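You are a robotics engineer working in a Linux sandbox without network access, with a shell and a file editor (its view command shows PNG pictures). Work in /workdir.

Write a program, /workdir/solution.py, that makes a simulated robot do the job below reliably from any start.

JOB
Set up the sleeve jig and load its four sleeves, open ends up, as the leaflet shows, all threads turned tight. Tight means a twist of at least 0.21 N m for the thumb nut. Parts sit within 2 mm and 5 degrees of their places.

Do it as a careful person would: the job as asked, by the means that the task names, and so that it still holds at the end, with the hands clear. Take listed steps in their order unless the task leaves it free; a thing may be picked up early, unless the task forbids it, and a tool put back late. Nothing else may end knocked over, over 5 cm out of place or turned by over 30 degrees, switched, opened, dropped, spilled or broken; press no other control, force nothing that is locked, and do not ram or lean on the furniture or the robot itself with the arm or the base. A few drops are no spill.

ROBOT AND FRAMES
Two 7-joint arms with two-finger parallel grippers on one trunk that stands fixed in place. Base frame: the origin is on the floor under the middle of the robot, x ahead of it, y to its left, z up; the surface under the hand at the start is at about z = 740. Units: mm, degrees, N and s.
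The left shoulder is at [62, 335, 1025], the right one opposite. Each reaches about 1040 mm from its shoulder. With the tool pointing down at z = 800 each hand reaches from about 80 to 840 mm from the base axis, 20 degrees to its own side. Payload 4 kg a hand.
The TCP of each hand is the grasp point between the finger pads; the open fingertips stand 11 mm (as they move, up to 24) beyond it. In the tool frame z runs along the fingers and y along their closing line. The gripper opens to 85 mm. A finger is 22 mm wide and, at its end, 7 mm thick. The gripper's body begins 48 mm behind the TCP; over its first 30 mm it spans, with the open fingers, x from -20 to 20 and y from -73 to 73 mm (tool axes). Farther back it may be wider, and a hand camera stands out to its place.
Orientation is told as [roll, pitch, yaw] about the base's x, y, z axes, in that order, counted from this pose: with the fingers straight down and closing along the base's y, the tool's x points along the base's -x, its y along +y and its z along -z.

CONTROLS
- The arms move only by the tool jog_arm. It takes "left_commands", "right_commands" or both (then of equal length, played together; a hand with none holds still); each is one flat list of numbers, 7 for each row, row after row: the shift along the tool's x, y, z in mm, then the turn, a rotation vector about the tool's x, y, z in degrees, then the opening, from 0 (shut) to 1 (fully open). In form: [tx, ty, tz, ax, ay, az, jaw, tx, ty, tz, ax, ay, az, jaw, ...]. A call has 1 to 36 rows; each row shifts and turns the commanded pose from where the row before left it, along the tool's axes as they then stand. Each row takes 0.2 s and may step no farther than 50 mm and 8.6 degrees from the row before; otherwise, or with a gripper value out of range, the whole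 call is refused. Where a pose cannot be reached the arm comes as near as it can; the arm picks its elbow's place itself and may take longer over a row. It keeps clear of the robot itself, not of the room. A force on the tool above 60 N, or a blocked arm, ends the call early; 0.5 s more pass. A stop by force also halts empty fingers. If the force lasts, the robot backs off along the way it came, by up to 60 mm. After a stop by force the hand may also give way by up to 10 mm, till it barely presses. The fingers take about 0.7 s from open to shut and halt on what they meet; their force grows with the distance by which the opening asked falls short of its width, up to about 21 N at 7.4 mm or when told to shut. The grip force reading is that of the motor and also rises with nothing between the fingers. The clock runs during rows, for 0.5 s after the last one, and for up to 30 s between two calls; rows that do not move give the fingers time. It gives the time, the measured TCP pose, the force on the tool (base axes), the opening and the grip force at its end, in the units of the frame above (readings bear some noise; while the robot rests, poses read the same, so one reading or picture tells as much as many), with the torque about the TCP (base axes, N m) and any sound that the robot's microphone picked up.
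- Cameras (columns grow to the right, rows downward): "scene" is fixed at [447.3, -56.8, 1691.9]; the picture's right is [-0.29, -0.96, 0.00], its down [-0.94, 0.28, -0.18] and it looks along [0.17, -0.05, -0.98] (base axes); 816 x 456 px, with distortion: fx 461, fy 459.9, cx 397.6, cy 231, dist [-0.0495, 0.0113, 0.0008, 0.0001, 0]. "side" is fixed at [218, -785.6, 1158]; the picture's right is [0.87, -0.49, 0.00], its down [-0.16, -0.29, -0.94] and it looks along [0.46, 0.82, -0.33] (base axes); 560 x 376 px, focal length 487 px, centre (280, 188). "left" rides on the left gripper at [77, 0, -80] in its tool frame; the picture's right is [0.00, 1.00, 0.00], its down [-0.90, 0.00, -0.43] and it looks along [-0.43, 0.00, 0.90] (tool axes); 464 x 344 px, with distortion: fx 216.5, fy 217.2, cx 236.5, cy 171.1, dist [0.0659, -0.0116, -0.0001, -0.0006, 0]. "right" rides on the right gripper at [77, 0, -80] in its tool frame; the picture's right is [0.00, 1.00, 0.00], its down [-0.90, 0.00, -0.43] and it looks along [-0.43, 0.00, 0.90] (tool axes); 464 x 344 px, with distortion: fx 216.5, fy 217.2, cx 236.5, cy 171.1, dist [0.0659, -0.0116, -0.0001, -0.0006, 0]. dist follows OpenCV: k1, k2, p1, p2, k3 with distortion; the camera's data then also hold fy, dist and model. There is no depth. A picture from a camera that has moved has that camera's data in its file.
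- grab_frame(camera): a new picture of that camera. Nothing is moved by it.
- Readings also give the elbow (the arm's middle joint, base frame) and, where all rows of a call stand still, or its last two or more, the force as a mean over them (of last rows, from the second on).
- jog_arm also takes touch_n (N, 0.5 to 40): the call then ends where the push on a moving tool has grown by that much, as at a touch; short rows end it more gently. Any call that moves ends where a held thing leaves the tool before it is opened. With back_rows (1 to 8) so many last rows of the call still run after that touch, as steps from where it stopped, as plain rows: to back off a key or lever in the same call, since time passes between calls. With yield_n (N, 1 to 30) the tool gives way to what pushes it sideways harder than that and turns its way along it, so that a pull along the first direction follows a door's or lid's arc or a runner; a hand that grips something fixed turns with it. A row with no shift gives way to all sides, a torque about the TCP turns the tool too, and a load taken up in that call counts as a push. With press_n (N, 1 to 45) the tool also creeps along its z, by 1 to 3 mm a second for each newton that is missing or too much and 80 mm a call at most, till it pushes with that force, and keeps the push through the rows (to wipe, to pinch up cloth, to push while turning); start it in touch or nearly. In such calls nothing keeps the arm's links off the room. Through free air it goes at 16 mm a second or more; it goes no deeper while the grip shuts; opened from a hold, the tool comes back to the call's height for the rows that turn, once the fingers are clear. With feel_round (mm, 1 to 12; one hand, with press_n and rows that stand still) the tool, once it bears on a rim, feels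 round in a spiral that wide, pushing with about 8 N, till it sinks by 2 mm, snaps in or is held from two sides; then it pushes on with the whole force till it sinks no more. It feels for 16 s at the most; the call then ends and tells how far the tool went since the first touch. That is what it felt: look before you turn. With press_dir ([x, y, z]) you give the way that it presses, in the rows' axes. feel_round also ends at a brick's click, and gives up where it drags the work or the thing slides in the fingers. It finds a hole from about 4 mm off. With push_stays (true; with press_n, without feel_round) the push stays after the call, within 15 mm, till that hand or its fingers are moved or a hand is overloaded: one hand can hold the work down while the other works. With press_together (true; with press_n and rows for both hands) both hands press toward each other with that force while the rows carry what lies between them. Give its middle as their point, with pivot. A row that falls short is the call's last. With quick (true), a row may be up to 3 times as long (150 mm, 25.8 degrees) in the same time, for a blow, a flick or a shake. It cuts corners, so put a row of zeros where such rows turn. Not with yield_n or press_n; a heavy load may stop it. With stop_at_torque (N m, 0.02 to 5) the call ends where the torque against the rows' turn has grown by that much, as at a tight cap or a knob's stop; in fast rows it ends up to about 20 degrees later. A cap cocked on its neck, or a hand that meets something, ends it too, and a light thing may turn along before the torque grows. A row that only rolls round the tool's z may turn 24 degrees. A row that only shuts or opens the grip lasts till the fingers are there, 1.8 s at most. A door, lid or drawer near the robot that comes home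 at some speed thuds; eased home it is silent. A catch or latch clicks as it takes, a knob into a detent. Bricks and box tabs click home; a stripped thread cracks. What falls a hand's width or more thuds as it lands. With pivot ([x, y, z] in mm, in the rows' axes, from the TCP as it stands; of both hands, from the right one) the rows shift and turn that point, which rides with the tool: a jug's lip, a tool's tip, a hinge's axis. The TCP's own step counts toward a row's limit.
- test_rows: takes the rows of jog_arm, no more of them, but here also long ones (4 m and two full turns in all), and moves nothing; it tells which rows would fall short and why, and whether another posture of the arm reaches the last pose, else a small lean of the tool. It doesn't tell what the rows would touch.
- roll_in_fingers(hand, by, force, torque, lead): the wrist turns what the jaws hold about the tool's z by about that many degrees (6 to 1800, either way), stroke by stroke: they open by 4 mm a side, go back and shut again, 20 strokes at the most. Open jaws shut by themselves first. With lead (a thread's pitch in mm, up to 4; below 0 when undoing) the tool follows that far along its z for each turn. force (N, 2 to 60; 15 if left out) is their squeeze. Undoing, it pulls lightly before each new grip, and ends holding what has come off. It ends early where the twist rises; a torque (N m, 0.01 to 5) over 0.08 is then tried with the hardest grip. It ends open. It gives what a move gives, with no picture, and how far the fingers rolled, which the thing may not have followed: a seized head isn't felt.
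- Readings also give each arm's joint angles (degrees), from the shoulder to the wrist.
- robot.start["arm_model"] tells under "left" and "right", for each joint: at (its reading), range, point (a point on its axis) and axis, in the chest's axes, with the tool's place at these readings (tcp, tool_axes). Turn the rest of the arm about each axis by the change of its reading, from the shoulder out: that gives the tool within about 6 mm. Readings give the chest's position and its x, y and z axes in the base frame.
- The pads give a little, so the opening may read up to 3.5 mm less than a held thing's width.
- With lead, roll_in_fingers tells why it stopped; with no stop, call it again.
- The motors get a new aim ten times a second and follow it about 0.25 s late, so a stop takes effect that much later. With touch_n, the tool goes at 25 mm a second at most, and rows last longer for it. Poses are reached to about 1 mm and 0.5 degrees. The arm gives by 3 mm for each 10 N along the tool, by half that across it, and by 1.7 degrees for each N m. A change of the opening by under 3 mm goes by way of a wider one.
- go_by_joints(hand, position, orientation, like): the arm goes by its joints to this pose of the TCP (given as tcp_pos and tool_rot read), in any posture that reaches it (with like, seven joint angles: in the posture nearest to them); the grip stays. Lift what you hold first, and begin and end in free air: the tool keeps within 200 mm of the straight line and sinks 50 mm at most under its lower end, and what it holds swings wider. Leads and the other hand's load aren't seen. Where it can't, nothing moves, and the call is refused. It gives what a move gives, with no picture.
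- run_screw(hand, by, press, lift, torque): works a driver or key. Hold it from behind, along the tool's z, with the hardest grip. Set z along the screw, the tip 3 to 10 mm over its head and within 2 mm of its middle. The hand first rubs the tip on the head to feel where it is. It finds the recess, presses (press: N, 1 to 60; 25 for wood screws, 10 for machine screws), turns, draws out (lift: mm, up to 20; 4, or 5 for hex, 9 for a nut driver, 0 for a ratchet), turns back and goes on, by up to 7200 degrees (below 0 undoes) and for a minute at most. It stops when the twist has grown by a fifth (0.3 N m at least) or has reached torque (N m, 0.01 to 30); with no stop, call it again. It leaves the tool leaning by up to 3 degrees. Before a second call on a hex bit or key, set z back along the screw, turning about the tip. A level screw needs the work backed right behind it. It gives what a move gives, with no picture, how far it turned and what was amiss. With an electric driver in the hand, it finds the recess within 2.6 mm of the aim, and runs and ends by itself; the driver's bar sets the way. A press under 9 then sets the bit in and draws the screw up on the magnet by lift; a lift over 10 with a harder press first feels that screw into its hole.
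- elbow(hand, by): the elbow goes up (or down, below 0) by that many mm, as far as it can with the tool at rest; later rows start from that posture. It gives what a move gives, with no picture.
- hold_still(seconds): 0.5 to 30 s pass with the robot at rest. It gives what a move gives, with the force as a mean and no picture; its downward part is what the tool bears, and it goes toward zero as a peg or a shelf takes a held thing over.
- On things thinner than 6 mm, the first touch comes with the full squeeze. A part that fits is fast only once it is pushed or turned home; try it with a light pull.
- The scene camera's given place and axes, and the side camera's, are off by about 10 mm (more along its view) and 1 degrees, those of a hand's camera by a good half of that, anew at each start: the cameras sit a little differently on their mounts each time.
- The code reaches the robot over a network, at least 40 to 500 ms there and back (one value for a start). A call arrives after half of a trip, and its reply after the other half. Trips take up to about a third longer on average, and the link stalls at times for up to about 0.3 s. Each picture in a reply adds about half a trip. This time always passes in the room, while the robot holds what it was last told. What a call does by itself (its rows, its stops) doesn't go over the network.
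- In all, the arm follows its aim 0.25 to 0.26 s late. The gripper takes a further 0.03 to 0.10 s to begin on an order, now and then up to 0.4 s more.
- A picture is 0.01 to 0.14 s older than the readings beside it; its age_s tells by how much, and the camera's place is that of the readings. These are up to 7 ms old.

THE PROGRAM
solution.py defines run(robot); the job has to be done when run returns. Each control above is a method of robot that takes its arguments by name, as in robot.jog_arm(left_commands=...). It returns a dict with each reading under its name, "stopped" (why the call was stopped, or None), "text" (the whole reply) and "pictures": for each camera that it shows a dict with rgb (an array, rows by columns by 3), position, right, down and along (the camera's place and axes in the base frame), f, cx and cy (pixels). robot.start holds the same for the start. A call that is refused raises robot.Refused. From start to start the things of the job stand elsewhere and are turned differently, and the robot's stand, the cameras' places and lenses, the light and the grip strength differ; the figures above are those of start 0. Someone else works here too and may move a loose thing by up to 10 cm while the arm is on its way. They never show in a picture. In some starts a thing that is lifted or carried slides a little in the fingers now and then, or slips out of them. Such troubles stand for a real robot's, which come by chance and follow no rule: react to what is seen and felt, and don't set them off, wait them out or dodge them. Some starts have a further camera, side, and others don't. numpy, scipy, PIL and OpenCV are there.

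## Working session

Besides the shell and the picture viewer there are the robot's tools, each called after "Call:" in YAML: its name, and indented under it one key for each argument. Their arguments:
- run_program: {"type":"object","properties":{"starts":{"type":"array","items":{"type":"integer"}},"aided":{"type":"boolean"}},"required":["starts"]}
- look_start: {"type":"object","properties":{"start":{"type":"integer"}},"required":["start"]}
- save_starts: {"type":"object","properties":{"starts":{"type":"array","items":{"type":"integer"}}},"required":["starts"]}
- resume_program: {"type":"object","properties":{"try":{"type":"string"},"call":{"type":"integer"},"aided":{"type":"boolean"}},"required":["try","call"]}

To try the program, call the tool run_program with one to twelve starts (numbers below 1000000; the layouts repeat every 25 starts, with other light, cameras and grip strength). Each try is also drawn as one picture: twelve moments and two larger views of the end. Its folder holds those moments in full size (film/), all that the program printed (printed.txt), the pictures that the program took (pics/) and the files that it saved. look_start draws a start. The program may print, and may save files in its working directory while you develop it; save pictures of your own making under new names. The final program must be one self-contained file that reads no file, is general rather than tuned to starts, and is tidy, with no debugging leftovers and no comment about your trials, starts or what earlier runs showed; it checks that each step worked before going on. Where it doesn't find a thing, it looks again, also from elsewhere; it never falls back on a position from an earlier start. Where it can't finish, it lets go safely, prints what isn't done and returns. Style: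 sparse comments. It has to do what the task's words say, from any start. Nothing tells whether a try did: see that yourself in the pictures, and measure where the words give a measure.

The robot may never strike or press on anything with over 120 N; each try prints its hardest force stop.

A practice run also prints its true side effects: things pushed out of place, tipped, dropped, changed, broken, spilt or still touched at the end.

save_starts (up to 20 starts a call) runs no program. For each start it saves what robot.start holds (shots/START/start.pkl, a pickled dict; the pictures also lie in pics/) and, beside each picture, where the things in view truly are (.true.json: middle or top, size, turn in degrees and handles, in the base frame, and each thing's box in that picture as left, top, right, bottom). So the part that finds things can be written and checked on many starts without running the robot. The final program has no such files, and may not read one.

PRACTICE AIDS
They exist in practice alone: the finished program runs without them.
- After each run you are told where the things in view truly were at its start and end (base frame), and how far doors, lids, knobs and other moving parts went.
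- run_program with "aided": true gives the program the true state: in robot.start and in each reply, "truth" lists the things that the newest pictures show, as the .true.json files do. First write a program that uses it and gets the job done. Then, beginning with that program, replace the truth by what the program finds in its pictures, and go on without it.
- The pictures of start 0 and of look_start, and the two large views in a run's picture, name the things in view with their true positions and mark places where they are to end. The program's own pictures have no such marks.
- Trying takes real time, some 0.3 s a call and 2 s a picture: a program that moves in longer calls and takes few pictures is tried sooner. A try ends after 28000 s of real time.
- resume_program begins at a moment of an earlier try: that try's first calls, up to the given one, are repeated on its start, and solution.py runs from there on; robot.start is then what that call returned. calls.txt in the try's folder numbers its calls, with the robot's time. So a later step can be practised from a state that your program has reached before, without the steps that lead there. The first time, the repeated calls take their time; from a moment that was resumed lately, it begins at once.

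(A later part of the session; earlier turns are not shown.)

View /tmp/ends.png

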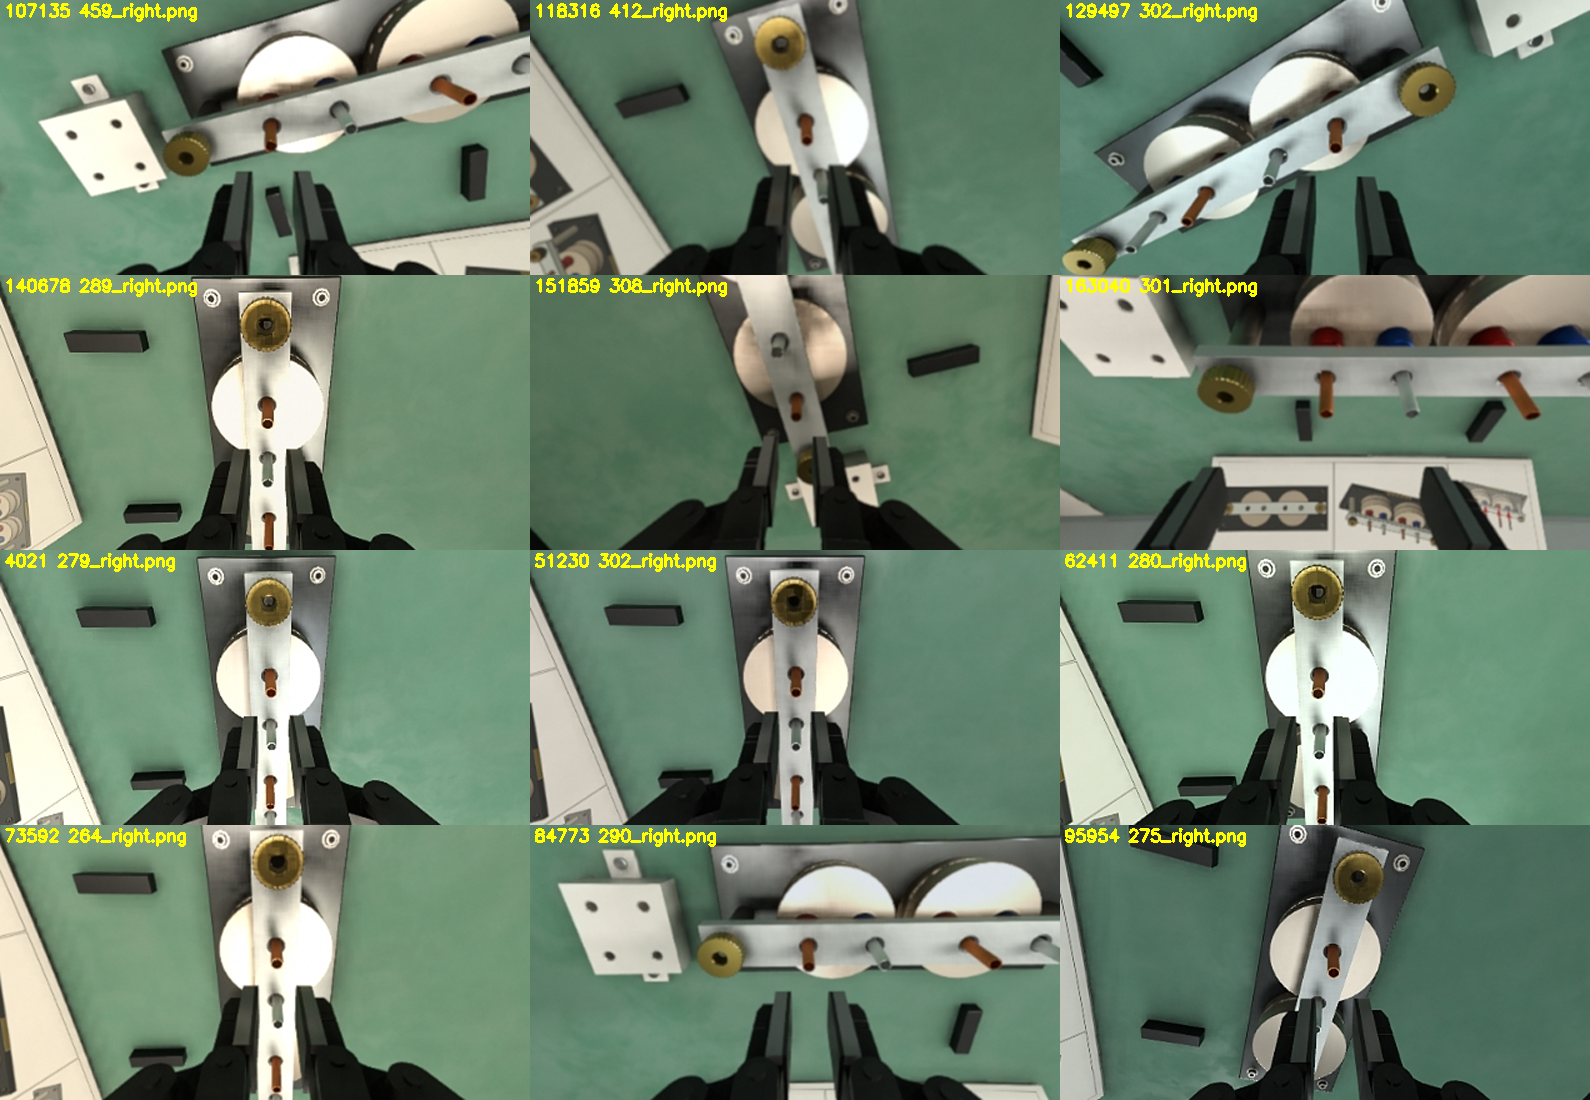

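View /workdir/runs/031_start118316/film.png

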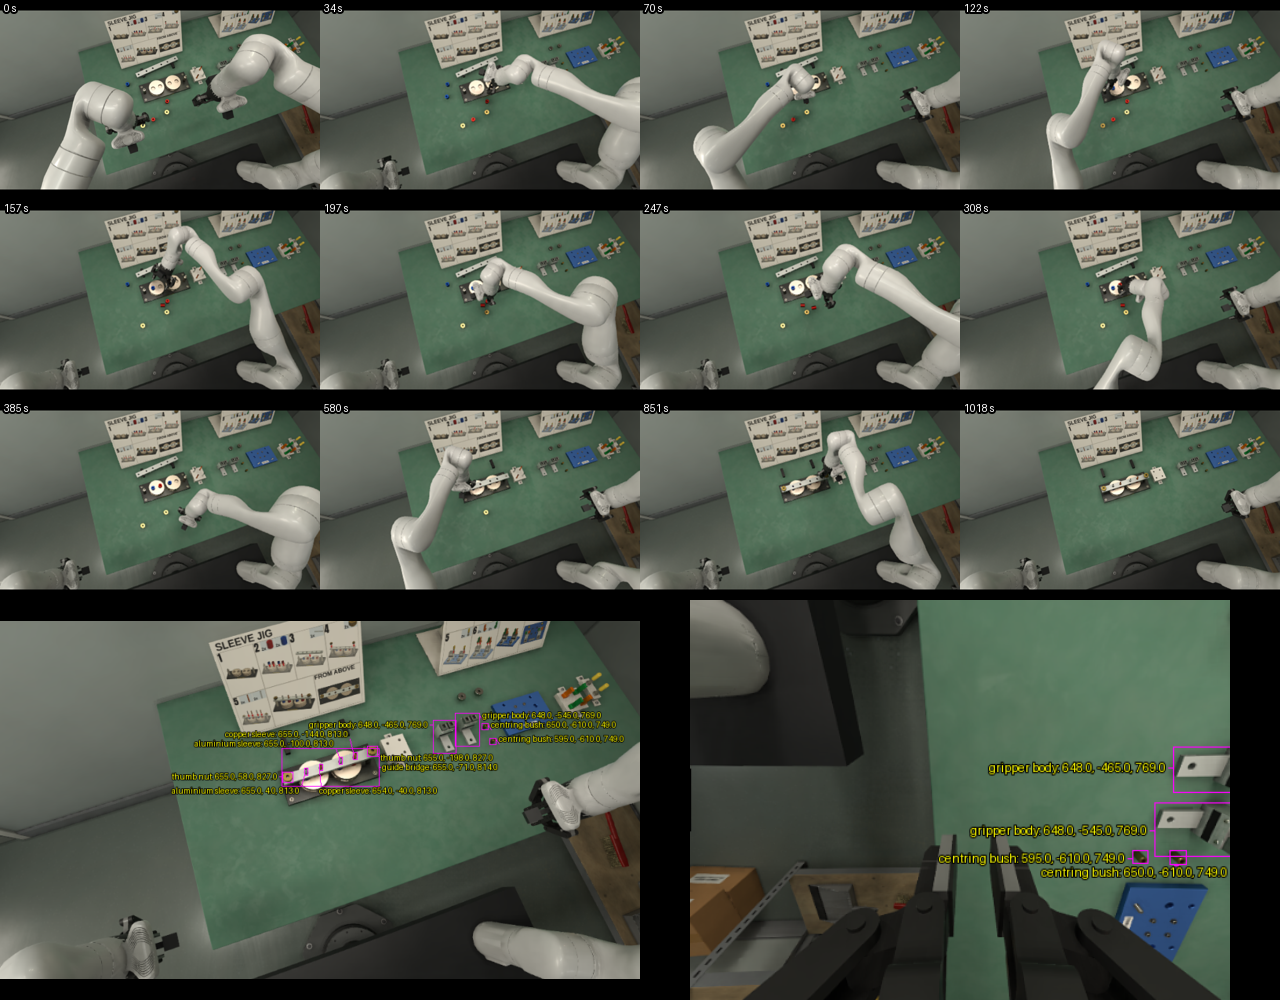

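View /workdir/runs/031_start107135/film.png

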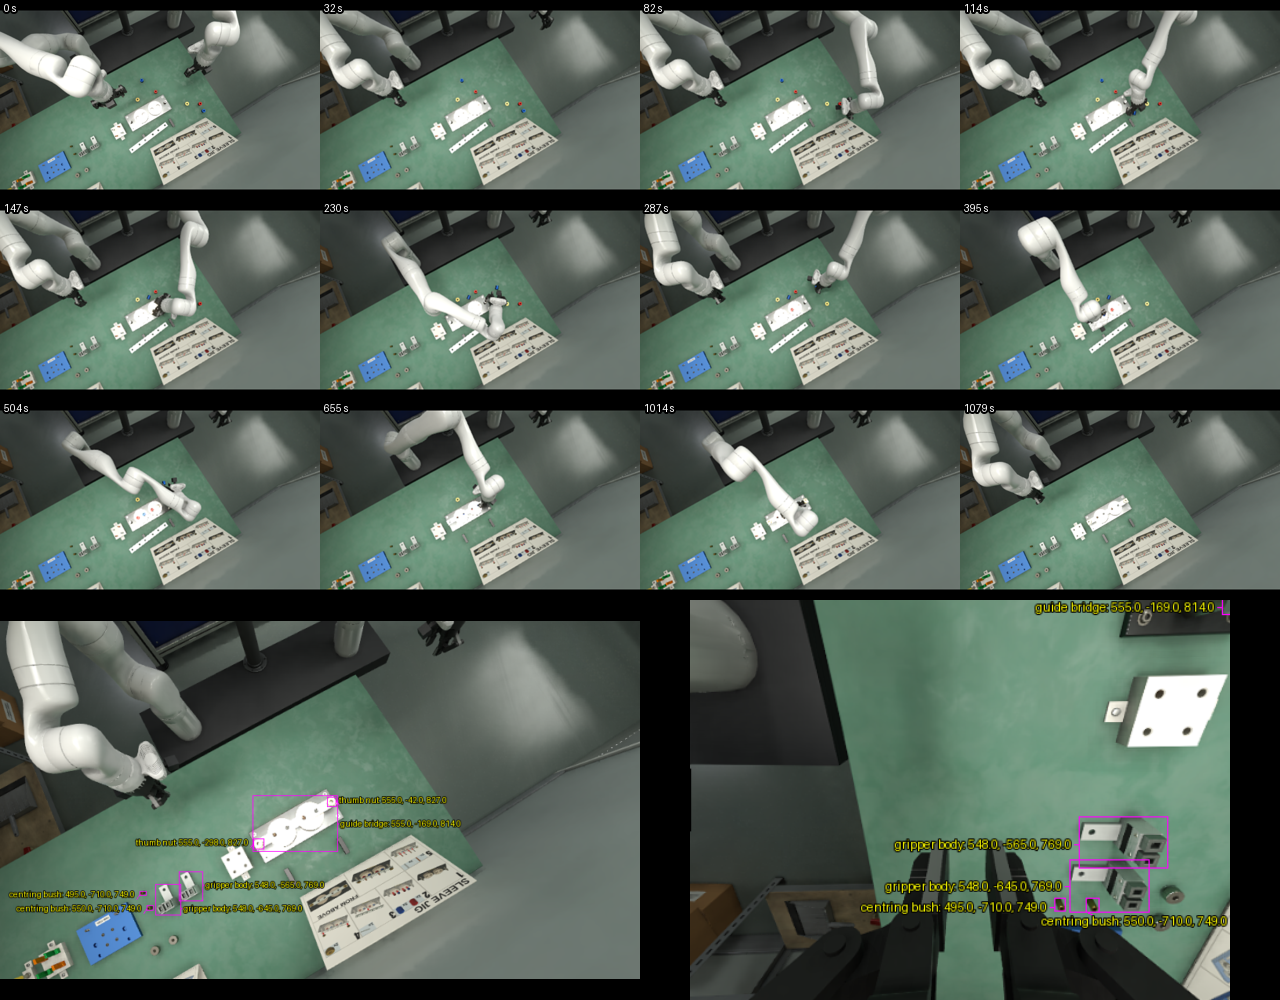

